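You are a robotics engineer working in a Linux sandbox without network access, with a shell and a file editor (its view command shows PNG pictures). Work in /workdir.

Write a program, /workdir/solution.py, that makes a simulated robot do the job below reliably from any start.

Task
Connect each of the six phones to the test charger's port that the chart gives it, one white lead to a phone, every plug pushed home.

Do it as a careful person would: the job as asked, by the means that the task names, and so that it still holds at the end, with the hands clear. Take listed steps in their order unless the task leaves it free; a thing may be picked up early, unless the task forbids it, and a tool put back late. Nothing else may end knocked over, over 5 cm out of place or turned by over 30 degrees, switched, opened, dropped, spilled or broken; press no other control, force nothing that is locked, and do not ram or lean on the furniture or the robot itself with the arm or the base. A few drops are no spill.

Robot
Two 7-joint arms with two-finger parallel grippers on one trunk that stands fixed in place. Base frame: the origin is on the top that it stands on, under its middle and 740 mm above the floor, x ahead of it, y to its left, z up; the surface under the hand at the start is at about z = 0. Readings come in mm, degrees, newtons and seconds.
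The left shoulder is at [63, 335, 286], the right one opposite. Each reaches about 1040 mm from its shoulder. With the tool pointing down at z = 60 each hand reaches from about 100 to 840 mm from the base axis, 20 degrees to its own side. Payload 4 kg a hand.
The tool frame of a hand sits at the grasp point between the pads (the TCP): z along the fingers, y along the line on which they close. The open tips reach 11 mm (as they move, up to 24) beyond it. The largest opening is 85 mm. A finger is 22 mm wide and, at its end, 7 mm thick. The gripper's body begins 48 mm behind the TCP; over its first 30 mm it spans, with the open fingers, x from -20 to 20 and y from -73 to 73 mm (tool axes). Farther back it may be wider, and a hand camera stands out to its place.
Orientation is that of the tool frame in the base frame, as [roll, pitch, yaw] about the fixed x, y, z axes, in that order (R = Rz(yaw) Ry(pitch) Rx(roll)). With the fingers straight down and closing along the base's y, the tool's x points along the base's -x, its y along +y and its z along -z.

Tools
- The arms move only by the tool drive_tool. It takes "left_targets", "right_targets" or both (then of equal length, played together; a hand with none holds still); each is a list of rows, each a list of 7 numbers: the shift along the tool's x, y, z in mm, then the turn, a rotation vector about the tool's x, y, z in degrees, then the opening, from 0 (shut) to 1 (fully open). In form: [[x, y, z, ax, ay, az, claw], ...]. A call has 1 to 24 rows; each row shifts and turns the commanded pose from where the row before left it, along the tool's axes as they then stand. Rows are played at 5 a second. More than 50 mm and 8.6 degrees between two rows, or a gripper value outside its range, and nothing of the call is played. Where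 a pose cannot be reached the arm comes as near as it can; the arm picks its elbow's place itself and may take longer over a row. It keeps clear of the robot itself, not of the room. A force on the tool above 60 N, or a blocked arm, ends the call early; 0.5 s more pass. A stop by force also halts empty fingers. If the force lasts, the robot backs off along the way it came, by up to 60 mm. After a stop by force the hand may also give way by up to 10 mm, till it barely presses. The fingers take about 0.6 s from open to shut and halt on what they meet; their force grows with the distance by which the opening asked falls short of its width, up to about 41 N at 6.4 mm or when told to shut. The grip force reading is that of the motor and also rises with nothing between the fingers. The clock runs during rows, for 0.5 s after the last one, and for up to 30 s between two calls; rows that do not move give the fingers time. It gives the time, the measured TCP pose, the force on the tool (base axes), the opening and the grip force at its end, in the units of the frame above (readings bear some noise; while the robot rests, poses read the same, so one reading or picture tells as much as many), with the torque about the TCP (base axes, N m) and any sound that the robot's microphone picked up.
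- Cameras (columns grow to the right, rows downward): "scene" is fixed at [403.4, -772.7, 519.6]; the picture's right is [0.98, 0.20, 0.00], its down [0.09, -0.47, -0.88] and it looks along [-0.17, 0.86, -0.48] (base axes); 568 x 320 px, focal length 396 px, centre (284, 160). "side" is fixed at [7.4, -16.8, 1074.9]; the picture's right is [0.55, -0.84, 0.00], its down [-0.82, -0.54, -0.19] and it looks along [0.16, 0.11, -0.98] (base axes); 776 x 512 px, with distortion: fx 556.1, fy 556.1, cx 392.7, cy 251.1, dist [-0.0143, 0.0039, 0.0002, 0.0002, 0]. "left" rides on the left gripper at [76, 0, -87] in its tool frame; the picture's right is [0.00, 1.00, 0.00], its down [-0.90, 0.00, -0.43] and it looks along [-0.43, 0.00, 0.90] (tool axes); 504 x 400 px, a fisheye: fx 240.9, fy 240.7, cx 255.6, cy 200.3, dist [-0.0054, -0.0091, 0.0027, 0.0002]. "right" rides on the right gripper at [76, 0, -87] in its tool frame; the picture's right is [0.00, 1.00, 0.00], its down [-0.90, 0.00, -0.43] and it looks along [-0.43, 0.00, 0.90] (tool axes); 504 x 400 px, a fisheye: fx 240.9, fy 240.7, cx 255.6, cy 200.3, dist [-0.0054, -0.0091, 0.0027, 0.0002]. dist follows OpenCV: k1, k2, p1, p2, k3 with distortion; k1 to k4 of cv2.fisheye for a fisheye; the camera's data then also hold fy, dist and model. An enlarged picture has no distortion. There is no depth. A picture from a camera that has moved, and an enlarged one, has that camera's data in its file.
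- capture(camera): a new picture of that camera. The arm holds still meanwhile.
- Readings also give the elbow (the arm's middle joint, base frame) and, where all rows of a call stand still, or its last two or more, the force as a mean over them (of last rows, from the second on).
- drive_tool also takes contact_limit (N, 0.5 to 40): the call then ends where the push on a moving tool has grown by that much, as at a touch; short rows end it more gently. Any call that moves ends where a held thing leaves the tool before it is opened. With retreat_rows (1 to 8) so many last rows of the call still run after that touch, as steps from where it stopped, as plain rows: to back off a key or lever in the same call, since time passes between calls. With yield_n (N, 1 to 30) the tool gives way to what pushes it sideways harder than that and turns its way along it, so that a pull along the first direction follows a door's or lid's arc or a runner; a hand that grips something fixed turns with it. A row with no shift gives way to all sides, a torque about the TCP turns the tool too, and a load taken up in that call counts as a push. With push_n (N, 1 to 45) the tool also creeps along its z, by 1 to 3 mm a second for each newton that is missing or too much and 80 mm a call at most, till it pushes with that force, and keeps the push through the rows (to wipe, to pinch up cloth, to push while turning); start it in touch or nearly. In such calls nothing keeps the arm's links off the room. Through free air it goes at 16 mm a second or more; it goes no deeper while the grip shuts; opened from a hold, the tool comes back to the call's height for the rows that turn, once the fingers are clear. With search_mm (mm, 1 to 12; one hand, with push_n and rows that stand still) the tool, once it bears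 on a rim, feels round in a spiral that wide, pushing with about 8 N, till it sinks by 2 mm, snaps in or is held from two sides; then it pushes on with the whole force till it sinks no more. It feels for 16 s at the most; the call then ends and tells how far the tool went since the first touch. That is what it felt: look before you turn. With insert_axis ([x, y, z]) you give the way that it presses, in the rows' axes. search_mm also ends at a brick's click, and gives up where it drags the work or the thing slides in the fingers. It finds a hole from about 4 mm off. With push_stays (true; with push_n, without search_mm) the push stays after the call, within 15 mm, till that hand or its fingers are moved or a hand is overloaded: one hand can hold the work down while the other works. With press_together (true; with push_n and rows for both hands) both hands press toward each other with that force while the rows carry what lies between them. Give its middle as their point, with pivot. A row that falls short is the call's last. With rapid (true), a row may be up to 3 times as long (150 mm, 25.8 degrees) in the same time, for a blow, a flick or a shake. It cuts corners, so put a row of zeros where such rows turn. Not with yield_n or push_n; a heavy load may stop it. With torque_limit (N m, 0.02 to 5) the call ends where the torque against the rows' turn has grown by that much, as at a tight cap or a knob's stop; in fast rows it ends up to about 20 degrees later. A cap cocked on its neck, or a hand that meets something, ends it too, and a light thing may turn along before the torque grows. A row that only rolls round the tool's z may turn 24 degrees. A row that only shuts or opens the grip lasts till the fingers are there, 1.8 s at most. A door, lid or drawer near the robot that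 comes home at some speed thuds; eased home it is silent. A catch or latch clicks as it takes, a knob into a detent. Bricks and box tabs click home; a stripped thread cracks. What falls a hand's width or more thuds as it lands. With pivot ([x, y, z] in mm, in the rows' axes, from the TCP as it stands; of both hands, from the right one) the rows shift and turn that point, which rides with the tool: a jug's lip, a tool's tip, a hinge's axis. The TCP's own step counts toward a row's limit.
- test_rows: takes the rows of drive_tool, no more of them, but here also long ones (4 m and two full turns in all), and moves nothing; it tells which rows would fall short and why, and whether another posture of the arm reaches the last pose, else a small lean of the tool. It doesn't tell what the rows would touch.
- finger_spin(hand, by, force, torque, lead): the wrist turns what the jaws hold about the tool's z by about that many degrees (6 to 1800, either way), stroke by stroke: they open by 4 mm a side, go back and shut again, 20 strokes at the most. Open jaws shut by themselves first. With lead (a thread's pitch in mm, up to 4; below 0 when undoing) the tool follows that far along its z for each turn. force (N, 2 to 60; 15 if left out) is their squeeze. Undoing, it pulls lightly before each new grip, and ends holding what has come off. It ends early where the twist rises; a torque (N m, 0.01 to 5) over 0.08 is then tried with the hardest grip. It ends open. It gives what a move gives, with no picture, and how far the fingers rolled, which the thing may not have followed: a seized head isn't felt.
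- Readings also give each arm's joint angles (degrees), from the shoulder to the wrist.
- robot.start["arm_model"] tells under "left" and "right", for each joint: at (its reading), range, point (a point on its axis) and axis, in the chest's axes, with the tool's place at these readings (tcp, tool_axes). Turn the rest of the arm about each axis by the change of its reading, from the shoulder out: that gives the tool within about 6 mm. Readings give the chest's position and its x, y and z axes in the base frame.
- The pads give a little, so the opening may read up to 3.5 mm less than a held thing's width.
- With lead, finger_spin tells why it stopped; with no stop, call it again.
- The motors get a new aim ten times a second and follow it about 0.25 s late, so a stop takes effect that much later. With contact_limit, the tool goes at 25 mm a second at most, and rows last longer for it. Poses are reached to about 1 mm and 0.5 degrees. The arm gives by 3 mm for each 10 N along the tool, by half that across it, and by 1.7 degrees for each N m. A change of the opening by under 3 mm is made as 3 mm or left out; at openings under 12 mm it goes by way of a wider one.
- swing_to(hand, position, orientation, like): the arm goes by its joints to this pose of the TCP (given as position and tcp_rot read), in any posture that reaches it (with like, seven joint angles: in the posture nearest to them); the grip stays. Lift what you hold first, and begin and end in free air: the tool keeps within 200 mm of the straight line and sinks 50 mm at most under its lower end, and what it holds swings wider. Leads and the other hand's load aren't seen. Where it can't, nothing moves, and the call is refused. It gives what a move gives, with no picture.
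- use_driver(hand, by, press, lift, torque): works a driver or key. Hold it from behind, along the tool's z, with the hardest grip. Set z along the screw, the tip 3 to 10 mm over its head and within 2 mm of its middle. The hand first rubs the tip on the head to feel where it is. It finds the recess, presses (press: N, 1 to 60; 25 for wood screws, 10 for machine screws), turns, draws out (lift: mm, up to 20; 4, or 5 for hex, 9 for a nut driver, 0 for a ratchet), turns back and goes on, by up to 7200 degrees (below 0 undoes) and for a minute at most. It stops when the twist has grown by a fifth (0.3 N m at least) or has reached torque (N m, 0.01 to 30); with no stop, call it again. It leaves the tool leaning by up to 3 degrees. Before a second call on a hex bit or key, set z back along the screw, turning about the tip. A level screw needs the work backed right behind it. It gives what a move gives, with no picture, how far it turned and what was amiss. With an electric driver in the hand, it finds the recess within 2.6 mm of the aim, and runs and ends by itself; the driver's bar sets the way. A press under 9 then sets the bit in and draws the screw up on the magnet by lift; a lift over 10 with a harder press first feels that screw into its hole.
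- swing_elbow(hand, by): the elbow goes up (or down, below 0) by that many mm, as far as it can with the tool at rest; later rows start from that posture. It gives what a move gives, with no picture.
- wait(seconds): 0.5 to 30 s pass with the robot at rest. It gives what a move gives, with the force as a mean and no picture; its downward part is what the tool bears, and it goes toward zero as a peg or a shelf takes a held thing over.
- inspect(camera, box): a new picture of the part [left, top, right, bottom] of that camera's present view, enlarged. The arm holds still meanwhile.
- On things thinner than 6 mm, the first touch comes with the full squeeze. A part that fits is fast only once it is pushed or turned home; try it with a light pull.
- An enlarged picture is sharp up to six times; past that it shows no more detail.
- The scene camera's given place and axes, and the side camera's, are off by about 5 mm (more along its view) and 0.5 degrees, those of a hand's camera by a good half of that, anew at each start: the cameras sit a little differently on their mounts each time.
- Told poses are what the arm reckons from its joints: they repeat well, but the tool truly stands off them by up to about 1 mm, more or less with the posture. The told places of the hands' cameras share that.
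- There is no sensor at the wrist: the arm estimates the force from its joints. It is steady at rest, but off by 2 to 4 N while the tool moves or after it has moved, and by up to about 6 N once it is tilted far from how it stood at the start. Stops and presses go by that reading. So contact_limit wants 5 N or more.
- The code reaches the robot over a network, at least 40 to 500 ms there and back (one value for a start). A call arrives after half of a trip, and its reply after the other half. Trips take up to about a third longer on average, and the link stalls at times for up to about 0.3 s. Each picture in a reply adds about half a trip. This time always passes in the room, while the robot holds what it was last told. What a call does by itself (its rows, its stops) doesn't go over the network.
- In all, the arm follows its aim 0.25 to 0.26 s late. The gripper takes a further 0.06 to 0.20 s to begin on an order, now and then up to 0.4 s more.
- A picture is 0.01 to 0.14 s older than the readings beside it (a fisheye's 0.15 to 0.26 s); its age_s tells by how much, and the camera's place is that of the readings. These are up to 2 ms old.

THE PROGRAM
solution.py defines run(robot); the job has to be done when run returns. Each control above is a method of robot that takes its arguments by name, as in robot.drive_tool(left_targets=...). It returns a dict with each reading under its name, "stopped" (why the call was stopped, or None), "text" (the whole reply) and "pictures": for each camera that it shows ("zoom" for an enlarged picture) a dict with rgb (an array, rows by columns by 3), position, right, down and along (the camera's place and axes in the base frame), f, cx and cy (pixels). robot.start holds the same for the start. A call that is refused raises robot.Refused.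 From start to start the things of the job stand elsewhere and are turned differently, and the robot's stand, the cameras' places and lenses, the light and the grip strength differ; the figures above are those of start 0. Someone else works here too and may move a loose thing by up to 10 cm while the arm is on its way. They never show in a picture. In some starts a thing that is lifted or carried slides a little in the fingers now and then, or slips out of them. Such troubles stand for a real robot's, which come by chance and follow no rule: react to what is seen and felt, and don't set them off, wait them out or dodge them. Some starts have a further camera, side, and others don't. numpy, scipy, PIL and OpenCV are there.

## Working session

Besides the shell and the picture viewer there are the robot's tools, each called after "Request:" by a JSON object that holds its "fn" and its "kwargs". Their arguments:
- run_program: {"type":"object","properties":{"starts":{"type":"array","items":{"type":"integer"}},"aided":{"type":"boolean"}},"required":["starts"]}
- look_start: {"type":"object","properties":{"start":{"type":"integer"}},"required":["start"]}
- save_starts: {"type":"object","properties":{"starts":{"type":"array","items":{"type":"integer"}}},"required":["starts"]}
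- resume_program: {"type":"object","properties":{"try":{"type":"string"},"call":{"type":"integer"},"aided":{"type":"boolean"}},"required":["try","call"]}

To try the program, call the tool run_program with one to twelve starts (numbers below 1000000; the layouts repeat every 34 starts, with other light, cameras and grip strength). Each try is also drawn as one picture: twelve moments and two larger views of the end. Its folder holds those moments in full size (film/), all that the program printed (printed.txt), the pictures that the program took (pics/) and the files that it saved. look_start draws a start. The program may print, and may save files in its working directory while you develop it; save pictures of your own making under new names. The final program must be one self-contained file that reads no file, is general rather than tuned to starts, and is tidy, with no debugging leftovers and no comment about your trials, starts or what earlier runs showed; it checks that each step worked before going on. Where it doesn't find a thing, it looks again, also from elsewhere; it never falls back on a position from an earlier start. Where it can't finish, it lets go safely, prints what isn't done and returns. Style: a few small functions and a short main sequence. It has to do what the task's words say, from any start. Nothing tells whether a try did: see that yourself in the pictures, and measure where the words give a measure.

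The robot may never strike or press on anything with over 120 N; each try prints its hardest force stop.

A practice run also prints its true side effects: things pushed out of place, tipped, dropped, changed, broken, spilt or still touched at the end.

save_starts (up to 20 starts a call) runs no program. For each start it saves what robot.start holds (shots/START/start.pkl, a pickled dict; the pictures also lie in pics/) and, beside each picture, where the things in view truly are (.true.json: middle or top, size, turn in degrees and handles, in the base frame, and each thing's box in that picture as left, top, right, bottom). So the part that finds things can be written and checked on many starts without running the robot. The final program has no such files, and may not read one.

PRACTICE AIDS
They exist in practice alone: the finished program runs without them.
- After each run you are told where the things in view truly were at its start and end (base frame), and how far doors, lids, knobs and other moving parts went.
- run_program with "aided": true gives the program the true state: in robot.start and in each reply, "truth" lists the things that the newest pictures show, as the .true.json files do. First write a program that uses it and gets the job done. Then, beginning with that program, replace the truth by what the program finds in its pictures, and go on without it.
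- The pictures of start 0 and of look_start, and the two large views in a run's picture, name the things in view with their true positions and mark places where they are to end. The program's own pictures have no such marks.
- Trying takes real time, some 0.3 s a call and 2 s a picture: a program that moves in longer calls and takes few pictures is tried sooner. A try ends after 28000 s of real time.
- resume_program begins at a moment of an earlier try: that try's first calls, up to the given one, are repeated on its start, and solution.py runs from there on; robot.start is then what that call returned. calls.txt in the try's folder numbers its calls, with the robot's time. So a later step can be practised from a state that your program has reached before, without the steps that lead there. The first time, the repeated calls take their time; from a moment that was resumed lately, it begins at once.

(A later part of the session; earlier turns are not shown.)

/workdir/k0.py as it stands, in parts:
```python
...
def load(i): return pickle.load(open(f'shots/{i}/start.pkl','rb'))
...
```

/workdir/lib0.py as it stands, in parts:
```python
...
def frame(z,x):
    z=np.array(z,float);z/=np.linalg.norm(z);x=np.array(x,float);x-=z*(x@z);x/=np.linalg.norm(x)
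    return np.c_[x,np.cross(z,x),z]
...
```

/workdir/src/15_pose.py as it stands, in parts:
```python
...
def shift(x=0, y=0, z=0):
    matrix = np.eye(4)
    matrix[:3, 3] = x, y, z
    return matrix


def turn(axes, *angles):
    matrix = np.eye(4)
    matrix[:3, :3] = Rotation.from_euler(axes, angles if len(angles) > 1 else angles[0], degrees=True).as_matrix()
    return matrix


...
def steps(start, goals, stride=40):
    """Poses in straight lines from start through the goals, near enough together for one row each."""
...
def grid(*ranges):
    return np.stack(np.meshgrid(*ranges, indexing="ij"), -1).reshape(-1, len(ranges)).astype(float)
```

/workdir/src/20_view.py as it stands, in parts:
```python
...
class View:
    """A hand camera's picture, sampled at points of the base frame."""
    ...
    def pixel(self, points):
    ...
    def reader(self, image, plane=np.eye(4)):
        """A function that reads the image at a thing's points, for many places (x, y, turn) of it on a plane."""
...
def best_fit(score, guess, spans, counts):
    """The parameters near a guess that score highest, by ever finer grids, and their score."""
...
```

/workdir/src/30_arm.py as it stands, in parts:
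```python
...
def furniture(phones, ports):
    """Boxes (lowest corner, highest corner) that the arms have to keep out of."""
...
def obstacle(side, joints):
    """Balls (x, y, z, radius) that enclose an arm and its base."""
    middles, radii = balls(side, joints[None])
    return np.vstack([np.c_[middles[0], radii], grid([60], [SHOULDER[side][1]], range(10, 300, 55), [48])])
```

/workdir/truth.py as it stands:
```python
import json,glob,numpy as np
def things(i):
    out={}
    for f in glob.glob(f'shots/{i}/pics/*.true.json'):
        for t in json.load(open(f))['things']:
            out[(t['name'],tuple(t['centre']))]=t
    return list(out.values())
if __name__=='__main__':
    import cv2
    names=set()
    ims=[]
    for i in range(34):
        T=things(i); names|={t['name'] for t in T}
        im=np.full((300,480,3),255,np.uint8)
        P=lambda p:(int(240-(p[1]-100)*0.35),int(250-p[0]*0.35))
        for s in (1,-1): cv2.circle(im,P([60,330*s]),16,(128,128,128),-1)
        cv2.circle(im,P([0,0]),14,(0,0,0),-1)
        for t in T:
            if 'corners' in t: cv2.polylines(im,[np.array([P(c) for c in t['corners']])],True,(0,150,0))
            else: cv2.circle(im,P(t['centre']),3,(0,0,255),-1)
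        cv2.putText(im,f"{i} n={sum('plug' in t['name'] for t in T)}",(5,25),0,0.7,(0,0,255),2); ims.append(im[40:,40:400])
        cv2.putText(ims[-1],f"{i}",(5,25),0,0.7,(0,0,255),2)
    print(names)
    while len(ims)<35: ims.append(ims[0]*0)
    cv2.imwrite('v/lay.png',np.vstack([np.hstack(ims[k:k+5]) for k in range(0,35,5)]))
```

```bash
cd /workdir; cat src/30_arm.py; cat tplan.py; cat tpick.py; cat lib0.py
```

```text
# ---------------------------------------------------------------- postures

UPPER_ARM, FOREARM, HAND = 421, 314.5, 309.5
SHOULDER = {LEFT: np.array([60, 335, 286]), RIGHT: np.array([60, -335, 286])}
SENSE = {LEFT: np.array([-1, 1, 1, 1, 1, 1, 1]), RIGHT: np.array([1, 1, -1, 1, -1, 1, -1])}
JOINT_LIMITS = np.array([175, 126, 175, 145, 175, 117, 175])
JOINT_MARGINS = np.array([10, 10, 10, 2, 10, 6, 10])
# Balls (x, y, z, radius) in the tool frame that enclose the wrist, the hand and its camera.
HAND_BALLS = np.array([[0, 0, -255, 47], [0, 0, -200, 47], [0, 0, -150, 47], [0, 0, -105, 45], [-30, 0, -100, 27],
                       [50, 0, -98, 27], [78, 0, -98, 27], [0, 45, -68, 20], [0, -45, -68, 20], [0, 0, -25, 22],
                       [0, 12, 5, 12], [0, -12, 5, 12]])


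def chain(side, joints):
    """For postures in rows: the joints' places and axes, and the tool's place and axes."""
    place, axes = np.tile(SHOULDER[side], (len(joints), 1)), np.tile(np.eye(3), (len(joints), 1, 1))
    places, hinges = [], []
    for joint, length in enumerate((0, 0, UPPER_ARM, 0, FOREARM, 0, HAND)):
        hinge = np.eye(3)[2 - joint % 2] * SENSE[side][joint]
        places.append(place)
        hinges.append(axes @ hinge)
        axes = axes @ Rotation.from_rotvec(joints[:, joint, None] * hinge, degrees=True).as_matrix()
        place = place + length * axes[:, :, 2]
    return np.stack(places, 1), np.stack(hinges, 1), place, axes * [-1, -1, 1]


def postures(side, goal):
    """Joint angles that put the tool at a pose, for all the places of the elbow."""
    wrist = goal[:3, 3] - HAND * goal[:3, 2] - SHOULDER[side]
    reach = np.linalg.norm(wrist)
    if not UPPER_ARM - FOREARM < reach < UPPER_ARM + FOREARM:
        return np.zeros((0, 7))
    along = (UPPER_ARM ** 2 + reach ** 2 - FOREARM ** 2) / (2 * reach)
    up = np.cross(np.cross(wrist, [0, 0, 1]), wrist)
    up *= np.sqrt(UPPER_ARM ** 2 - along ** 2) / np.linalg.norm(up)
    swivels = Rotation.from_rotvec(np.outer(np.arange(-88, 90, 5), wrist / reach), degrees=True)
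    upper = (wrist * along / reach + swivels.apply(up)) / UPPER_ARM
    lower = (wrist - upper * UPPER_ARM) / FOREARM
    bend = np.arccos(upper[0] @ lower[0])
    hinge = np.cross(upper, lower) / np.sin(bend)
    frames = [Rotation.from_matrix(np.stack([np.cross(hinge, link), hinge, link], -1)) for link in (upper, lower)]
    last = frames[1].inv() * Rotation.from_matrix(goal[:3, :3] * [-1, -1, 1])
    angles = np.degrees(np.c_[frames[0].as_euler("ZYZ"), np.full(len(upper), bend), last.as_euler("ZYZ")])
    for first in (0, 4):
        flipped = angles.copy()
        flipped[:, first:first + 3] = angles[:, first:first + 3] * [1, -1, 1] + [180, 0, 180]
        angles = np.vstack([angles, flipped])
    angles = (angles * SENSE[side] + 180) % 360 - 180
    return angles[(abs(angles) < JOINT_LIMITS - JOINT_MARGINS).all(1)]


def follow(side, joints, goal):
    """Where postures come to when the tool takes a short step to a pose, moving the joints least."""
    for _ in range(3):
        places, hinges, place, axes = chain(side, joints)
        error = np.c_[goal[:3, 3] - place, 1000 * Rotation.from_matrix(goal[:3, :3] @ axes.swapaxes(1, 2)).as_rotvec()]
        rates = np.concatenate([np.cross(hinges, place[:, None] - places), 1000 * hinges], 2)
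        change = rates @ np.linalg.solve(rates.swapaxes(1, 2) @ rates + 10 * np.eye(6), error[..., None])
        joints = joints + np.degrees(change[..., 0])
    return joints, (np.linalg.norm(error, axis=1) < 3) & (abs(joints) < JOINT_LIMITS - JOINT_MARGINS).all(1)


def balls(side, joints):
    """For postures in rows, the middles of balls that enclose the arm; and their radii."""
    places, _, place, axes = chain(side, joints)
    links = [places[:, a] + (places[:, b] - places[:, a]) * part for a, b in ((0, 3), (3, 4)) for part in np.arange(2, 9) / 8]
    hand = place[:, None] + HAND_BALLS[:, :3] @ axes.swapaxes(1, 2)
    return np.concatenate([np.stack(links, 1), hand], 1), np.r_[np.full(len(links), 52), HAND_BALLS[:, 3]]


def furniture(phones, ports):
    """Boxes (lowest corner, highest corner) that the arms have to keep out of."""
    (x, y), far = phones[:2], 3000
    return np.array([
        [[-far, -far, -far], [far, far, -20]],  # table
        [[-far, y + 475, -far], [far, far, far]],  # left wall
        [[-far, -far, -far], [-190, far, far]],  # behind the robot
        [[x + 270, -far, -far], [far, far, far]],  # front wall
        [[x + 80, y - 280, 0], [far, y + 280, 150]], [[x + 150, y - 280, 0], [far, y + 280, 275]],  # chart
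        [[x + 20, -far, 0], [far, y - 280, 130]],  # bottles and cards
        [[x - 6, y - 235, 0], [x + 6, y + 235, PHONE_TOP]], [[x - 18, y - 245, 0], [x + 18, y + 245, 45]],  # rack
        [[-100, -28, 0], [85, 28, 75]], [[-100, -30, 0], [10, 30, 1100]],  # the camera's pole
        *([port - [35, 31, CHARGER_TOP], port + [35, 31, 0]] for port in ports)])


def plan(side, joints, goals, boxes, others):
    """Postures for the first goal from which the arm can go straight on through the rest; the best first.

    It has to keep out of the boxes, and away from the other balls (x, y, z, radius).
    """
    def gaps(joints):
        middles, radii = balls(side, joints)
        outside = np.maximum(np.maximum(boxes[:, 0] - middles[:, :, None], middles[:, :, None] - boxes[:, 1]), 0)
        apart = np.linalg.norm(middles[:, :, None] - others[:, :3], axis=3) - others[:, 3]
        return np.linalg.norm(outside, axis=3).min(2) - radii, apart.min(2) - radii

    def crowding(gaps):
        return sum(60 * np.exp(-gap / 20).sum(1) for gap in gaps)

    starts = ends = postures(side, goals[0])
    if not len(starts):
        return []
    possible, driven, swung = True, [], []
    for step in steps(goals[0], goals):
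        ends, reached = follow(side, ends, step)
        room, arm = gaps(ends)
        possible &= reached & (room.min(1) > 0) & (arm[:, :-8].min(1) > 0)
        driven.append(crowding((room, arm[:, :-8])) + 2 * np.maximum(abs(ends) - JOINT_LIMITS + 25, 0).sum(1))
    here = chain(side, joints[None])[2]
    for part in np.linspace(0.05, 0.95, 16):
        between = joints + (starts - joints) * part
        astray = np.linalg.norm(chain(side, between)[2] - here - (goals[0][:3, 3] - here) * part, axis=1)
        swung.append(crowding(gaps(between)) + (astray / 20) ** 2)
    elbows = chain(side, starts)[0][:, 3, 2]
    costs = np.max(driven, 0) + np.max(swung, 0) + abs(starts - joints).max(1) / 5 + (elbows.max() - elbows) / 5
    return [(costs[index], starts[index]) for index in np.argsort(costs) if possible[index]]


def obstacle(side, joints):
    """Balls (x, y, z, radius) that enclose an arm and its base."""
    middles, radii = balls(side, joints[None])
    return np.vstack([np.c_[middles[0], radii], grid([60], [SHOULDER[side][1]], range(10, 300, 55), [48])])
import pickle,time,sys,glob
exec(''.join(open(f).read() for f in sorted(glob.glob('src/[123]*.py'))))
from truth import things
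np.set_printoptions(precision=0,suppress=True,linewidth=200)
LAY={0:(418,45,332,22,0),2:(468,-5,354,-26,0),3:(468,395,370,402,12),7:(468,-5,393,-15,3),11:(468,295,355,308,-1),5:(418,45,334,37,-6),1:(468,95,373,110,-10)}
i=int(sys.argv[1]);ks=[int(k) for k in sys.argv[2]]
rx,ry,cx,cy,cyaw=LAY[i];boxes=furniture([rx,ry],[(shift(cx,cy,35)@turn('Z',cyaw)@shift(y=p))[:3,3] for p in PORTS])
s=pickle.load(open(f'shots/{i}/start.pkl','rb'));Q={h:np.array(s[h+'_joint angles']) for h in (LEFT,RIGHT)}
O={LEFT:RIGHT,RIGHT:LEFT};tot=0
def oth(h):
    m,r=balls(O[h],Q[O[h]][None]);return m[0],r
def gp(h,q):
    m,r=balls(h,q[None]);out=np.maximum(np.maximum(boxes[:,0]-m[:,:,None],m[:,:,None]-boxes[:,1]),0);o=oth(h)
    g=np.linalg.norm(out,axis=3)[0]-r[:,None]
    return g.min(),g.min(0).argmin(),((np.linalg.norm(m[:,:,None]-o[0],axis=3)-o[1]).min(2)-r).min()
def tool(h):
    _,_,p,R=chain(h,Q[h][None]);T=np.eye(4);T[:3,:3]=R[0];T[:3,3]=p[0];return T
def sw(name,h,*goals):
    global tot
    t=time.time();P=plan(h,Q[h],goals,boxes,np.vstack([obstacle(O[h],Q[O[h]]),grid([265],[160],range(110,450,30),[5])]) if name=='catch' else obstacle(O[h],Q[O[h]]))
    if not P: print(name,h[0],'NONE');return False
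    c,q=P[0];path=[Q[h]+(q-Q[h])*f for f in np.linspace(0,1,21)];G=np.array([gp(h,x) for x in path]);pp=chain(h,np.array(path))[2]
    dev=np.linalg.norm(pp-np.linspace(pp[0],pp[-1],21),axis=1).max();sink=min(pp[0,2],pp[-1,2])-pp[:,2].min();T=abs(q-Q[h]).max()/20+.8;tot+=T
    print(f'{name:8s}',h[0],f'n{len(P):3d} c{c:5.0f} T{T:3.0f} dev{dev:4.0f} sink{sink:3.0f} room{G[:,0].min():4.0f}({G[G[:,0].argmin(),1]:.0f}) arm{G[:,2].min():4.0f}',q,chain(h,q[None])[0][0,3]);Q[h]=q;return True
def dr(h,*goals):
    G=[];ok=True
    for st in steps(tool(h),goals):
        q,r=follow(h,Q[h][None],st);Q[h]=q[0];ok&=r[0];G.append(gp(h,Q[h]))
    G=np.array(G)
    if not ok or G[:,0].min()<15 or G[:,2].min()<15: print('   rows',h[0],ok,f'room{G[:,0].min():4.0f}({G[G[:,0].argmin(),1]:.0f}) arm{G[:,2].min():4.0f}',Q[h])
up=lambda T,z:shift(z=z)@T
inv=np.linalg.inv
HELD=shift(14,0,20.3)@turn('YZ',-90,180)

park=pose(rx+90,335,520,0,45)
sw('park',LEFT,park);sw('front',RIGHT,pose(330,100,300,180,-42))
plugs=[t for t in things(i) if 'plug' in t['name']]
for k in ks:
    j=[1,0,3,2,5,4][k];fy=ry+PHONES[j];port=shift(cx,cy)@turn('Z',cyaw)@shift(y=PORTS[k])
    t=plugs[min(2*k,9)];sgn=1 if t['centre'][1]>ry else -1
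    print('--',k,fy,port[:2,3],t['centre'],t['yaw'])
    sw('vantage',RIGHT,pose(230,min(ry+sgn*190,260),220,sgn*90))
    plug=pose(*t['centre'],t['yaw']-sgn*90,90);g=plug@inv(HELD)
    top=g.copy();top[:3,3]=[*(g[:2,3]+np.clip([250,-20]-g[:2,3],-150,150)),400]
    path=[up(g,60),g,up(g,150),top]
    if sw('pick',RIGHT,*path): dr(RIGHT,*path)
    give=pose(265,160,455,90,60)@inv(shift(14,0,20.3));sw('give',RIGHT,give,give@shift(z=-90))
    take=give@HELD@shift(z=-23);hang=pose(310,160,470,0)
    path=[take@shift(25,0,-70),take@shift(25,0,-20),take];sw('take',LEFT,*path);dr(LEFT,*path);dr(RIGHT,give@shift(z=-90))
    ph=pose(rx,fy,PHONE_TOP+37,0);path=[up(ph,60),ph,up(ph,100)]
    sw('hang',LEFT,hang,*path)
    c=pose(265,160,111,90,90);hold=pose(265,fy-16,111,90,90);rp=[c@shift(0,25,-70),c@shift(0,-25,-50),c,hold,hold@shift(z=-150)]
    sw('catch',RIGHT,*rp);dr(RIGHT,*rp[:-1]);dr(LEFT,*path)
    take=pose(265,fy,148,180);pt=port@pose(0,0,CHARGER_TOP+37,180);path=[take@shift(25,0,-70),take,up(pt,60),pt,up(pt,150)]
    sw('take2',LEFT,*path);dr(LEFT,*path[:2]);dr(RIGHT,rp[-1]);dr(LEFT,*path[2:]);sw('park',LEFT,park)
print(tot)
import pickle,time,sys,glob
exec(''.join(open(f).read() for f in sorted(glob.glob('src/[123]*.py'))))
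from truth import things
np.set_printoptions(precision=0,suppress=True,linewidth=200)
up=lambda T,z:shift(z=z)@T
inv=np.linalg.inv
def grip(plug,ahead=14,flip=0,tilt=0):
    x,y,t=plug[:3]
    return shift(x,y)@turn('Z',t)@shift(ahead)@pose(0,0,0,180+flip,tilt)@shift(11*np.sign(tilt),0,-24.3)
def path(h,g):
    top=g.copy();top[:3,3]=[*(g[:2,3]+np.clip([270,-20 if h==RIGHT else 250]-g[:2,3],-150,150)),380]
    return [up(g,60),g,up(g,100),top]
plane=shift(z=4)
try: D=pickle.load(open('v/lay.pkl','rb'))
except:
  D={}
  for i in range(34):
    if i<12:
        d=pickle.load(open(f'runs/014_start{i}/survey.pkl','rb'));v=View(d['front','left' if i==3 else 'right']['pic'])
        ph=find_phones(v)[0];ch=find_charger(v,ph)[0];P=[]
        for h in (LEFT,RIGHT):
            v=View(d['top',h]['pic']);P+=[p for p in find_plugs(v,plane,((30,ph[0]-20),(v.position[1]-360,v.position[1]+360))) if all(np.linalg.norm(p[:2]-o[:2])>15 for o in P)]
    else:
        s=pickle.load(open(f'shots/{i}/start.pkl','rb'));T=[t for t in things(i) if 'plug' in t['name']];P=[np.array([*t['centre'][:2],t['yaw']+(-90 if n<6 else 90),1]) for n,t in enumerate(T)]
        ph,f,_=max((find_phones(View(s['pictures'][c])) for c in ('side','left','right') if c in s['pictures']),key=lambda r:r[1])
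        ch,f2=max((find_charger(View(s['pictures'][c]),ph) for c in ('side','left','right') if c in s['pictures']),key=lambda r:r[1]);print(i,ph,f,ch,f2)
    D[i]=ph,ch,P
  pickle.dump(D,open('v/lay.pkl','wb'))
import numpy as np, time, pickle
from scipy.spatial.transform import Rotation as Rot
np.set_printoptions(precision=2,suppress=True,linewidth=150)
def frame(z,x):
    z=np.array(z,float);z/=np.linalg.norm(z);x=np.array(x,float);x-=z*(x@z);x/=np.linalg.norm(x)
    return np.c_[x,np.cross(z,x),z]
class B:
    def __init__(s,robot):
        s.r=robot;s.s=robot.start;s.claw={h:min(1,s.s[h+'_opening']/85) for h in('left','right')};s.n=0;s.hint={}
    def pose(s,h): return np.array(s.s[h+'_position']),Rot.from_euler('xyz',s.s[h+'_tcp_rot'],degrees=True).as_matrix()
    def call(s,name,**k):
        t=time.time();r=getattr(s.r,name)(**k)
        if 'left_position' in r: s.s=r
        s.dt=time.time()-t
        return r
    def rows(s,h,p,R,claw,step=40,turn=7):
        p0,R0=s.pose(h);p=np.array(p,float)
        rv=Rot.from_matrix(R0.T@R).as_rotvec()
        n=int(max(1,np.ceil(np.linalg.norm(p-p0)/step),np.ceil(np.degrees(np.linalg.norm(rv))/turn)))
        return [[*((R0@Rot.from_rotvec(rv*i/n).as_matrix()).T@(p-p0)/n),*np.degrees(rv/n),claw] for i in range(n)]
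    def move(s,h,p=None,R=None,claw=None,step=40,turn=7,**k):
        p0,R0=s.pose(h)
        if p is None:p=p0
        if R is None:R=R0
        if claw is not None:s.claw[h]=claw
        rows=s.rows(h,p,R,s.claw[h],step,turn)
        for i in range(0,len(rows),24):
            r=s.call('drive_tool',**{h+'_targets':[[float(v) for v in w] for w in rows[i:i+24]]},**k)
            if r['stopped']:break
        p1,R1=s.pose(h)
        print(h,'to',np.array(p),'err',p1-p,round(np.degrees(Rot.from_matrix(R1.T@R).magnitude()),2),'F',r[h+'_contact_force'],'open',r[h+'_opening'],r[h+'_grasp_force'],'q',r[h+'_joint angles'],r['stopped'],'t',r['clock'],round(s.dt,1),list(r.get('pictures',{})))
        return r
    def pic(s,cam,box=None,name=None):
        r=s.call('capture',camera=cam) if box is None else s.call('inspect',camera=cam,box=[int(b) for b in box])
        v=r['pictures']['zoom' if box is not None else cam]

        if name: pickle.dump((v,{k:x for k,x in s.s.items() if k not in('pictures','text')}),open(name+'.pkl','wb'))
        return v
def proj(v,P):
    d=np.asarray(P,float)-v['position'];x,y,z=d@v['right'],d@v['down'],d@v['along']
    if v.get('model')=='fisheye':
        r=np.hypot(x,y);t=np.arctan2(r,z);k=v['dist'];s=t*(1+k[0]*t**2+k[1]*t**4+k[2]*t**6+k[3]*t**8)/np.maximum(r,1e-9)
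    else: s=1/z
    return np.stack([v['cx']+v['f']*x*s,v['cy']+v.get('fy',v['f'])*y*s],-1)
def ray(v,uv):
    uv=np.asarray(uv,float);x=(uv[...,0]-v['cx'])/v['f'];y=(uv[...,1]-v['cy'])/v.get('fy',v['f'])
    z=np.ones_like(x)
    if v.get('model')=='fisheye':
        r=np.hypot(x,y);t=r.copy();k=v['dist']
        for _ in range(6): t=r/(1+k[0]*t**2+k[1]*t**4+k[2]*t**6+k[3]*t**8)
        s=np.sin(t)/np.maximum(r,1e-9);x=x*s;y=y*s;z=np.cos(t)
    return x[...,None]*v['right']+y[...,None]*v['down']+z[...,None]*v['along']
def onz(v,uv,z):
    d=ray(v,uv);return v['position']+d*((z-v['position'][2])/d[...,2])[...,None]
def loadpic(f):
    import json,cv2
    v=json.load(open(f+'.json'));v={k:(np.array(x) if isinstance(x,list) else x) for k,x in v.items()};v['rgb']=cv2.imread(f+'.png')[...,::-1].copy();return v
def tri(obs):
    A=np.zeros((3,3));b=np.zeros(3)
    for v,uv in obs:
        d=ray(v,np.array(uv,float));d=d/np.linalg.norm(d);M=np.eye(3)-np.outer(d,d);A+=M;b+=M@v['position']
    P=np.linalg.solve(A,b);return P,[round(float(np.linalg.norm(proj(v,P)-uv)),1) for v,uv in obs]
def ortho(v,z,x0,x1,y0,y1,s=1):
    import cv2
    X,Y=np.meshgrid(np.arange(x1,x0,-1/s),np.arange(y1,y0,-1/s),indexing='ij')
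    uv=proj(v,np.stack([X,Y,X*0+z],-1)).astype(np.float32)
    return cv2.remap(v['rgb'],uv[...,0],uv[...,1],cv2.INTER_CUBIC)
SH={'left':np.array([60,335,286.]),'right':np.array([60,-335,286.])}
SG={'left':np.array([-1,1,1,1,1,1,1]),'right':np.array([1,1,-1,1,-1,1,-1])}
LIM=np.array([175,126,175,145,175,117,175.])
U,F,W=421.,314.5,309.5
def zyz(M): return np.arctan2(M[1,2],M[0,2]),np.arccos(np.clip(M[2,2],-1,1)),np.arctan2(M[2,1],-M[2,0])
def ik(h,p,R,sw=0):
    w=np.array(p,float)-W*R[:,2]-SH[h];d=np.linalg.norm(w)
    if not abs(U-F)<d<U+F: return None
    e=w/d;up=np.array([0,0,1.])-e*e[2];up/=np.linalg.norm(up);s=np.radians(sw)
    n=up*np.cos(s)+np.cross(up,e)*np.sin(s)
    c=(U*U+d*d-F*F)/(2*d);el=e*c+n*np.sqrt(U*U-c*c)
    z=el/U;f=(w-el)/F;x=f-z*(f@z);x/=np.linalg.norm(x);M=np.c_[x,np.cross(z,x),z]
    q4=np.arccos(f@z);M4=M@Rot.from_euler('y',q4).as_matrix()
    u=np.degrees([*zyz(M),q4,*zyz(M4.T@R@np.diag([-1,-1,1]))])
    return u*SG[h],el+SH[h]
def branches(q):
    out=[]
    for a in (0,1):
        for b in (0,1):
            r=q.copy()
            if a: r[0]+=180;r[1]*=-1;r[2]+=180
            if b: r[4]+=180;r[5]*=-1;r[6]+=180
            out.append((r+180)%360-180)
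    return out
def swing(b,h,p,R,sw=0):
    q0=np.array(b.s[h+'_joint angles']);q,_=ik(h,p,R,sw)
    q=min(branches(q),key=lambda r:np.abs(r-q0).sum()*.3+np.abs(r[[0,2,4,6]]).sum())
    r=b.call('swing_to',hand=h,position=[float(x) for x in p],orientation=[float(x) for x in Rot.from_matrix(R).as_euler('xyz',degrees=True)],like=[float(x) for x in q])
    p1,R1=b.pose(h)
    print(h,'swing',np.array(p),'err',p1-p,round(np.degrees(Rot.from_matrix(R1.T@R).magnitude()),2),'like',q.round(),'q',r[h+'_joint angles'],r['stopped'],'t',r['clock'],round(b.dt,1))
def zoom(b,cam,P,w):
    v=b.pic(cam);c=np.clip(proj(v,P),w,[504-w,400-w]);return b.pic(cam,[c[0]-w,c[1]-w,c[0]+w,c[1]+w])
def rot(yaw,pitch=0,roll=0):
    return Rot.from_euler('ZXY',[yaw,roll,-pitch],degrees=True).as_matrix()@np.diag([1.,-1,-1])
def yp(b,h):
    p,R=b.pose(h);q=np.array(b.s[h+'_joint angles'])*SG[h]
    yaw=np.degrees(np.arctan2(R[0,1],-R[1,1]));hint=b.hint.get(h,q[0]+q[2]-q[4]-q[6])
    yaw+=360*np.round((hint-yaw)/360)
    return np.array([*p,yaw,np.degrees(np.arctan2(R[2,0],-R[2,2])),np.degrees(np.arcsin(-R[2,1]))])
def go(b,left=None,right=None,cl=None,cr=None,step=40,turn=8,quiet=False,**k):
    paths={}
    if cl is not None:b.claw['left']=cl
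    if cr is not None:b.claw['right']=cr
    for h,way in(('left',left),('right',right)):
        if way is None: continue
        way=np.array([[*w,0][:6] for w in (way if np.ndim(way[0]) else [way])],float);cur=yp(b,h);pts=[]
        for w in way:
            n=int(max(1,np.ceil(np.linalg.norm(w[:3]-cur[:3])/step),np.ceil(np.linalg.norm(w[3:]-cur[3:])/turn)))
            pts+=[cur+(w-cur)*(i+1)/n for i in range(n)];cur=w
        paths[h]=pts
    n=max(map(len,paths.values()));rows={}
    for h,pts in paths.items():
        p,R=b.pose(h);rows[h]=[]
        for w in pts+pts[-1:]*(n-len(pts)):
            R1=rot(*w[3:]);rows[h].append([float(x) for x in(*(R.T@(w[:3]-p)),*Rot.from_matrix(R.T@R1).as_rotvec(degrees=True),b.claw[h])]);p,R=w[:3],R1
    for i in range(0,n,24):
        r=b.call('drive_tool',**{h+'_targets':x[i:i+24] for h,x in rows.items()},**k)
        if r['stopped']:break
    for h,pts in paths.items():
        b.hint[h]=pts[-1][3]
        if not quiet: print(h[0],pts[-1].round(),'err',(yp(b,h)-pts[-1]).round(1),'F',r[h+'_contact_force'],'op',r[h+'_opening'],'q',np.round(r[h+'_joint angles']).astype(int),r['stopped'] or '','t',r['clock'],round(b.dt))
    return r
def give(P,be):
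    s,c=np.sin(np.radians(be)),np.cos(np.radians(be));A=np.array([0,-c,-s]);T=np.array([0,-s,c]);P=np.array(P,float)
    return (lambda a=0,t=0:[*(P+(14+a)*A+(20.3+t)*T),90,be]),(lambda a=0,t=0:[*(P+(a-23)*A+t*T),-90,90-be])
```

View /workdir/start0/pics/000_side.png

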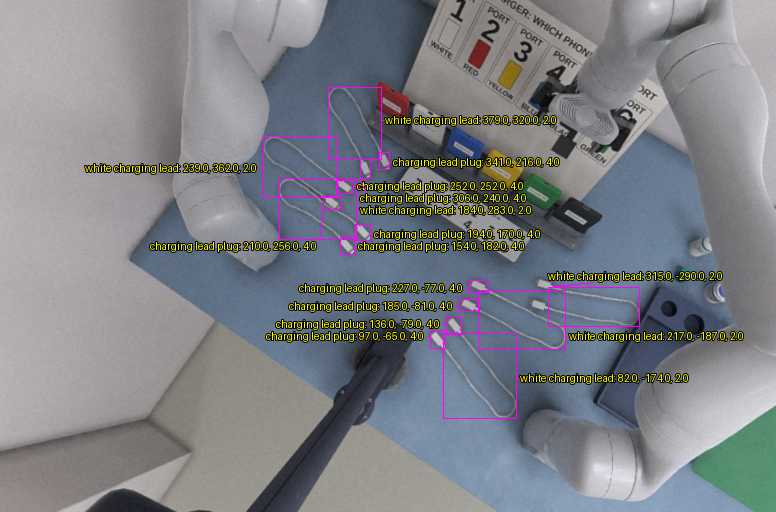

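```bash
cd /workdir; ls runs runs/006*/pics runs/010*/pics runs/011*/pics | head -120; cat truth.py mont.py; cat solution.py
```

```text
runs:
003_start0
004_start0
005_start0
005_start12
005_start25
005_start3
006_start0
007_start0
008_start0
009_start0
010_start0
011_start0
012_start0
013_start0
014_start0
014_start1
014_start10
014_start11
014_start2
014_start3
014_start4
014_start5
014_start6
014_start7
014_start8
014_start9

runs/006_start0/pics:
000_left.json
000_left.png
000_right.json
000_right.png
000_scene.json
000_scene.png
000_side.json
000_side.png
003_zoom.json
003_zoom.png
004_zoom.json
004_zoom.png
006_zoom.json
006_zoom.png
007_zoom.json
007_zoom.png
010_zoom.json
010_zoom.png
011_zoom.json
011_zoom.png
013_zoom.json
013_zoom.png
014_zoom.json
014_zoom.png
018_left.json
018_left.png
019_zoom.json
019_zoom.png
020_zoom.json
020_zoom.png
022_zoom.json
022_zoom.png

runs/010_start0/pics:
026_left.json
026_left.png
027_zoom.json
027_zoom.png
028_zoom.json
028_zoom.png
030_left.json
030_left.png
031_zoom.json
031_zoom.png
034_left.json
034_left.png
035_zoom.json
035_zoom.png
037_left.json
037_left.png
038_zoom.json
038_zoom.png
053_zoom.json
053_zoom.png

runs/011_start0/pics:
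029_side.json
029_side.png
030_zoom.json
030_zoom.png
034_side.json
034_side.png
035_zoom.json
035_zoom.png
039_side.json
039_side.png
040_zoom.json
040_zoom.png
047_side.json
047_side.png
048_zoom.json
048_zoom.png
052_side.json
052_side.png
053_zoom.json
053_zoom.png
056_left.json
056_left.png
057_zoom.json
057_zoom.png
import json,glob,numpy as np
def things(i):
    out={}
    for f in glob.glob(f'shots/{i}/pics/*.true.json'):
        for t in json.load(open(f))['things']:
            out[(t['name'],tuple(t['centre']))]=t
    return list(out.values())
if __name__=='__main__':
    import cv2
    names=set()
    ims=[]
    for i in range(34):
        T=things(i); names|={t['name'] for t in T}
        im=np.full((300,480,3),255,np.uint8)
        P=lambda p:(int(240-(p[1]-100)*0.35),int(250-p[0]*0.35))
        for s in (1,-1): cv2.circle(im,P([60,330*s]),16,(128,128,128),-1)
        cv2.circle(im,P([0,0]),14,(0,0,0),-1)
        for t in T:
            if 'corners' in t: cv2.polylines(im,[np.array([P(c) for c in t['corners']])],True,(0,150,0))
            else: cv2.circle(im,P(t['centre']),3,(0,0,255),-1)
        cv2.putText(im,f"{i} n={sum('plug' in t['name'] for t in T)}",(5,25),0,0.7,(0,0,255),2); ims.append(im[40:,40:400])
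        cv2.putText(ims[-1],f"{i}",(5,25),0,0.7,(0,0,255),2)
    print(names)
    while len(ims)<35: ims.append(ims[0]*0)
    cv2.imwrite('v/lay.png',np.vstack([np.hstack(ims[k:k+5]) for k in range(0,35,5)]))
import sys,cv2,numpy as np
def mont(ims,out,cols=3,w=504,h=504,labels=None):
    T=[]
    for k,im in enumerate(ims):
        lab=labels[k] if labels else ''
        if isinstance(im,str): lab=lab or im.split('/')[-1][:-4]; im=cv2.imread(im)
        s=min(w/im.shape[1],h/im.shape[0]);im=cv2.resize(im,None,fx=s,fy=s,interpolation=cv2.INTER_AREA if s<1 else cv2.INTER_CUBIC)
        t=np.zeros((h,w,3),np.uint8);t[:min(h,im.shape[0]),:min(w,im.shape[1])]=im[:h,:w]
        cv2.putText(t,str(lab),(3,15),0,0.5,(0,0,255),1);T.append(t)
    while len(T)%cols:T.append(T[0]*0)
    cv2.imwrite(out,np.vstack([np.hstack(T[k:k+cols]) for k in range(0,len(T),cols)]))
if __name__=='__main__':
    a=sys.argv[1:];cols=3;w=h=504
    if a[0][0].isdigit() and ',' in a[0]: cols,w,h=map(int,a.pop(0).split(','))
    mont(a,'v/m.png',cols,w,h)
import sys,os
sys.path.insert(0,'/workdir')
from lib0 import *
def run(robot):
    b=B(robot);out={}
    def shot(name,h,box=None):
        r=b.call('capture',camera=h) if box is None else b.call('inspect',camera=h,box=box)
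        out[name,h]=dict(pic=r['pictures']['zoom' if box else h],truth=r.get('truth'),s={k:x for k,x in b.s.items() if k not in('pictures','text','truth','arm_model')})
    b.hint={'left':180,'right':180}
    go(b,left=[330,330,330,180,-30],right=[330,-30,330,180,-30],quiet=True)
    for h in('left','right'): shot('front',h)
    go(b,left=[270,310,320,180,0],right=[270,-30,320,180,0],quiet=True)
    for h in('left','right'): shot('top',h)
    go(b,left=[330,310,300,180,25],right=[330,-30,300,180,25],cl=0,cr=0,quiet=True)
    for h in('left','right'): shot('shut',h);shot('tips',h,[196,195,316,315])
    pickle.dump(out,open('survey.pkl','wb'))
```

```bash
cd /workdir; python3 mont.py 4,380,380 runs/006_start0/pics/0{03,06,10,13}_zoom.png runs/010_start0/pics/0{27,28,31,35,38,53}_zoom.png runs/011_start0/pics/057_zoom.png runs/011_start0/pics/056_left.png
```

```text
(no output)
```

View /workdir/v/m.png

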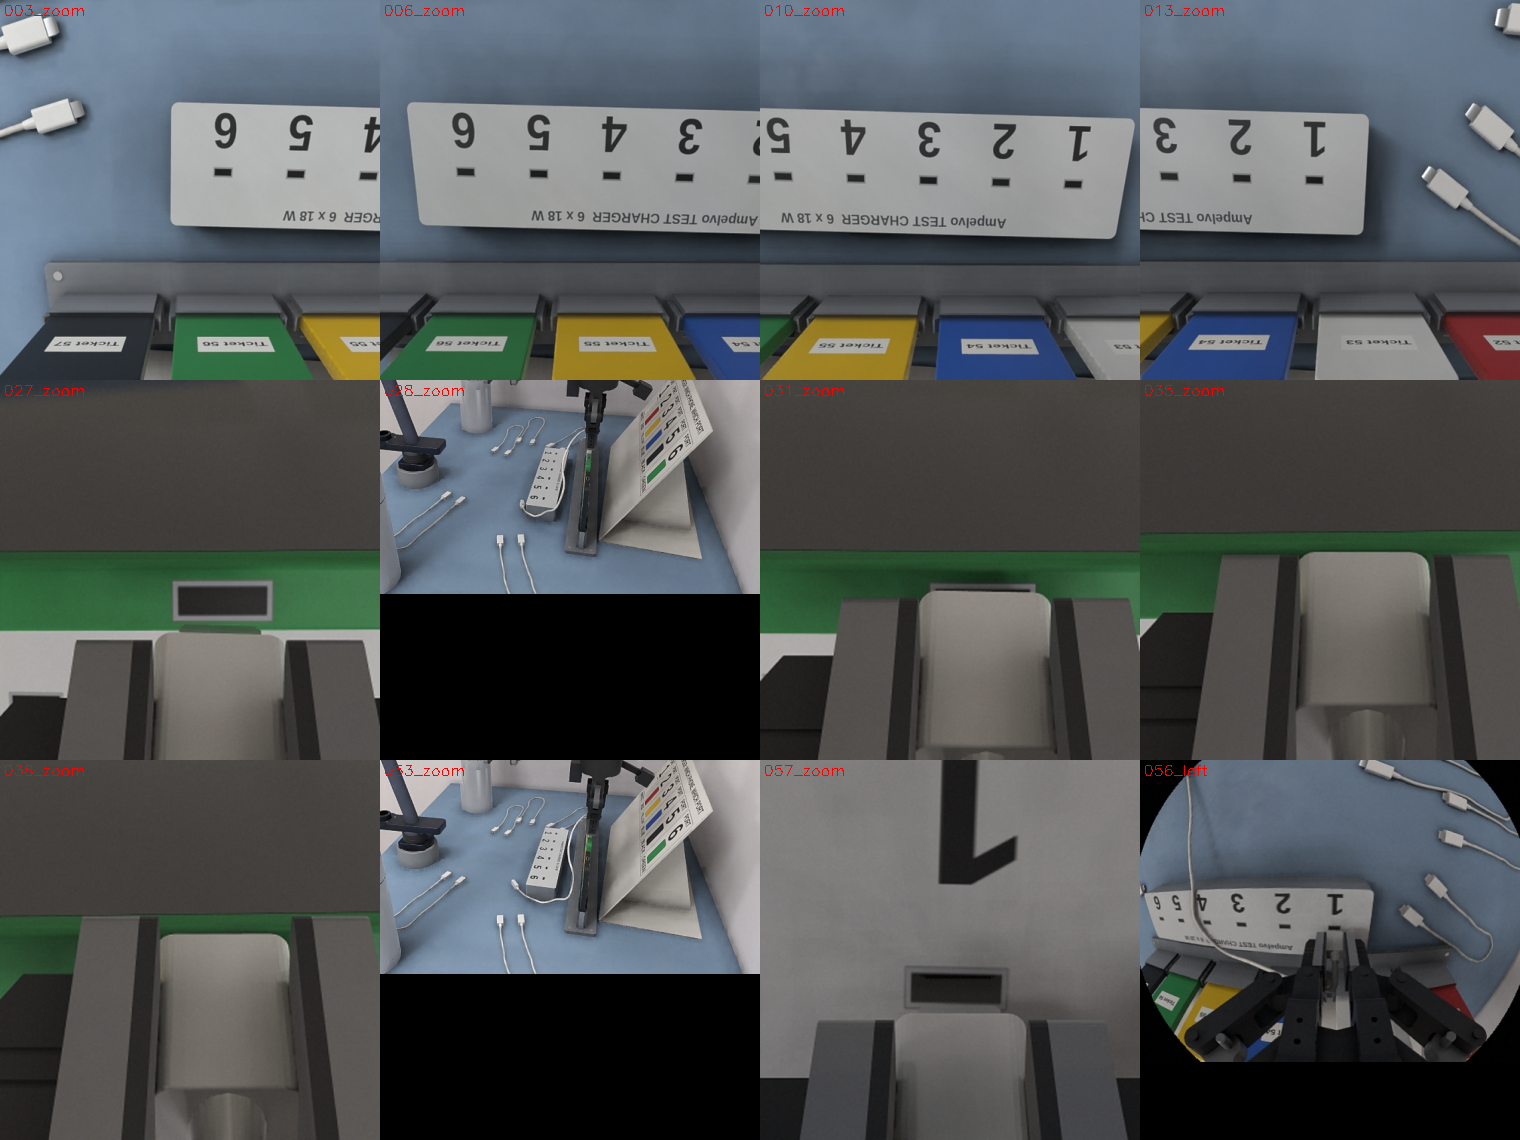

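```bash
cd /workdir; ls runs/010_start0; grep -n -i -E "snap|search|heard" runs/010_start0/printed.txt runs/011_start0/printed.txt | cut -c1-700 | head -8; sed -n 28,40p runs/010_start0/calls.txt | cut -c1-200; python3 - <<'E'
import pickle
s=pickle.load(open('shots/0/start.pkl','rb'));print(list(s))
E
```

```text
calls.txt
film
film.png
pics
printed.txt
solution.py
runs/010_start0/printed.txt:4:    [421.1, -74.9, 181.7] [-1.4, 0.4, 0.9] 12.9 stopped in row 5 (left hand): it sank and bears again, or is held from two sides; the commanded pose is now the measured one 45.9 ['the left tool went since the first touch: [2.9, 0.5, -4.0]', 'heard: snap', 'stopped in row 5 (left hand): it sank and bears again, or is held from two sides; the commanded pose is now the measured one']
28 46.1 s inspect
29 47.7 s drive_tool
30 47.8 s capture
31 47.9 s inspect
32 48.7 s drive_tool
33 49.5 s drive_tool
34 50.3 s drive_tool
35 51.0 s drive_tool
36 51.8 s drive_tool
37 52.5 s drive_tool
38 53.3 s drive_tool
39 54.1 s drive_tool
40 54.8 s drive_tool
['stopped', 'text', 'clock', 'left_position', 'left_tcp_rot', 'left_contact_force', 'left_ft_torque', 'left_opening', 'left_grasp_force', 'left_joint angles', 'left_elbow', 'right_position', 'right_tcp_rot', 'right_contact_force', 'right_ft_torque', 'right_opening', 'right_grasp_force', 'right_joint angles', 'right_elbow', 'chest position', 'chest axes', 'pictures', 'arm_model']
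```

```bash
cd /workdir; rm src/old_motion.txt
cat >> src/15_pose.py <<'E'


def above(place, height):
    return shift(z=height) @ place
E
cat >> src/20_view.py <<'E'


def find_socket(view, socket, span):
    """The pose of the socket near a guess, and how well it fits: a dark slot in a lighter rim."""
    read = view.reader(cv2.GaussianBlur(view.grey, (0, 0), 1), socket)
    length, ends = np.linspace(-3.6, 3.6, 5), [-0.7, 0.7]

    def score(places):
        level = lambda across, along: read(places, grid(across, along, [0])).mean(1)
        sides = [level([sign * 2.05], length) - level([sign * 1.2], length) for sign in (-1, 1)]
        sides += [level(ends, [sign * 5.0]) - level(ends, [sign * 4.1]) for sign in (-1, 1)]
        return np.mean(sides, 0) + np.min(sides, 0)

    (x, y, _), fit = best_fit(score, [0, 0, 0], [span, span, 0], [4 * span, 4 * span, 0])
    return socket @ shift(x, y), fit
E
cat > src/40_robot.py <<'E'


# ---------------------------------------------------------------- the robot

class Trouble(Exception):
    """A step did not work."""


class Bench:
    """The robot, its newest readings, and what it has found on the bench."""

    def __init__(self, robot):
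        self.robot, self.readings = robot, robot.start
        self.left, self.right = Arm(self, LEFT), Arm(self, RIGHT)
        self.phones = self.charger = self.pairs = None

    def call(self, control, may_stop=False, **arguments):
        try:
            reply = getattr(self.robot, control)(**arguments)
        except self.robot.Refused as refusal:
            raise Trouble(f"{control} was refused: {refusal}")
        if "left_position" in reply:
            self.readings = reply
        if reply["stopped"] and not may_stop:
            raise Trouble(reply["stopped"])
        return reply

    def drive(self, paths, **options):
        """Plays paths of equal length, given by arm."""
        rows = {f"{arm.side}_targets": arm.rows(path) for arm, path in paths.items()}
        for first in range(0, max(map(len, paths.values())), 24):
            reply = self.call("drive_tool", **{key: part[first:first + 24] for key, part in rows.items()}, **options)
        return reply

    def port(self, number):
        x, y, yaw = self.charger
        return shift(x, y, CHARGER_TOP) @ turn("Z", yaw) @ shift(y=PORTS[number])

    def phone(self, port):
        x, y, yaw = self.phones
        return shift(x, y, PHONE_TOP) @ turn("Z", yaw) @ shift(y=PHONES[self.pairs[port]])

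    def boxes(self):
        ports = [] if self.charger is None else [self.port(number)[:3, 3] for number in range(6)]
        return furniture([400, 0] if self.phones is None else self.phones, ports)


class Arm:
    """An arm with its hand and camera."""

    def __init__(self, bench, side):
        self.bench, self.side, self.claw, self.camera_error = bench, side, 1.0, np.zeros(3)

    def read(self, name):
        return np.array(self.bench.readings[f"{self.side}_{name}"])

    @property
    def tool(self):
        return shift(*self.read("position")) @ turn("xyz", *self.read("tcp_rot"))

    @property
    def holds(self):
        return self.claw == 0 and self.read("opening") > 5

    def rows(self, path):
        moves = [np.linalg.solve(start, end) for start, end in zip([self.tool] + path, path)]
        return [[*move[:3, 3].tolist(), *Rotation.from_matrix(move[:3, :3]).as_rotvec(degrees=True).tolist(), self.claw]
                for move in moves]

    def drive(self, *goals, stride=40, **options):
        return self.bench.drive({self: steps(self.tool, goals, stride)}, **options)

    def set_claw(self, claw):
        self.claw = claw
        self.bench.drive({self: [self.tool] * 2})

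    def plan(self, goals, hanging=()):
        other = self.bench.left if self.side == RIGHT else self.bench.right
        others = np.vstack([obstacle(other.side, other.read("joint angles")), *hanging])
        return plan(self.side, self.read("joint angles"), goals, self.bench.boxes(), others)

    def swing(self, *goals, hanging=()):
        """Goes to the first goal, in a posture from which the rest can be reached in straight lines."""
        angles = Rotation.from_matrix(goals[0][:3, :3]).as_euler("xyz", degrees=True)
        for _, posture in self.plan(goals, hanging)[:12:3]:
            try:
                return self.bench.call("swing_to", hand=self.side, position=goals[0][:3, 3].tolist(),
                                       orientation=angles.tolist(), like=posture.tolist())
            except Trouble as trouble:
                if "refused" not in str(trouble):
                    raise
        raise Trouble(f"the {self.side} arm has no way to {goals[0][:3, 3].round()}")

    def look(self, box=None):
        reply = self.bench.call("inspect", camera=self.side, box=box) if box else self.bench.call("capture", camera=self.side)
        return View(reply["pictures"]["zoom" if box else self.side], self.tool[:3, :3] @ self.camera_error)

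    def zoom(self, point, half):
        """An enlarged view round a point of the base frame."""
        lens = View(self.bench.robot.start["pictures"][self.side])
        mounted = shift(*self.bench.robot.start[f"{self.side}_position"]) @ turn("xyz", *self.bench.robot.start[f"{self.side}_tcp_rot"])
        column, row = np.clip(lens.pixel((mounted @ np.linalg.solve(self.tool, [*point, 1]))[:3]), half, [504 - half, 400 - half])
        return self.look([int(column) - half, int(row) - half, int(column) + half, int(row) + half])
E
python3 - <<'E'
import pickle,glob,json
for i in (0,1,2,3,7,20):
    s=pickle.load(open(f'/workdir/shots/{i}/start.pkl','rb'));p=s['pictures']['left'];print(i,p['rgb'].shape,p['f'],p['cx'],p['cy'],p.get('model'),list(s['pictures']),s['left_position'],s['right_position'])
print(set((pickle.load(open(f,'rb'))['pictures'][h]['rgb'].shape) for f in glob.glob('/workdir/shots/*/start.pkl') for h in ('left','right')))
E
```

```text
0 (400, 504, 3) 240.9 255.6 200.3 fisheye ['scene', 'right', 'left', 'side'] [483.5, 399.7, 330.2] [456.7, -53.5, 271.7]
1 (400, 504, 3) 240.9 255.6 200.3 fisheye ['scene', 'right', 'left', 'side'] [535.9, 448.5, 268.3] [376.1, -0.6, 343.9]
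2 (400, 504, 3) 240.9 255.6 200.3 fisheye ['scene', 'right', 'left', 'side'] [433.2, 155.9, 292.5] [493.6, -227.3, 304.1]
3 (400, 504, 3) 240.9 255.6 200.3 fisheye ['scene', 'right', 'left', 'side'] [169.5, 662.7, 346.6] [375.9, 23.9, 284.5]
7 (400, 504, 3) 240.9 255.6 200.3 fisheye ['scene', 'right', 'left', 'side'] [430.1, 162.3, 278.6] [492.3, -230.4, 266.3]
20 (400, 504, 3) 240.9 255.6 200.3 fisheye ['scene', 'right', 'left', 'side'] [475.6, 261.7, 272.6] [435.9, -146.9, 358.7]
{(400, 504, 3)}
```

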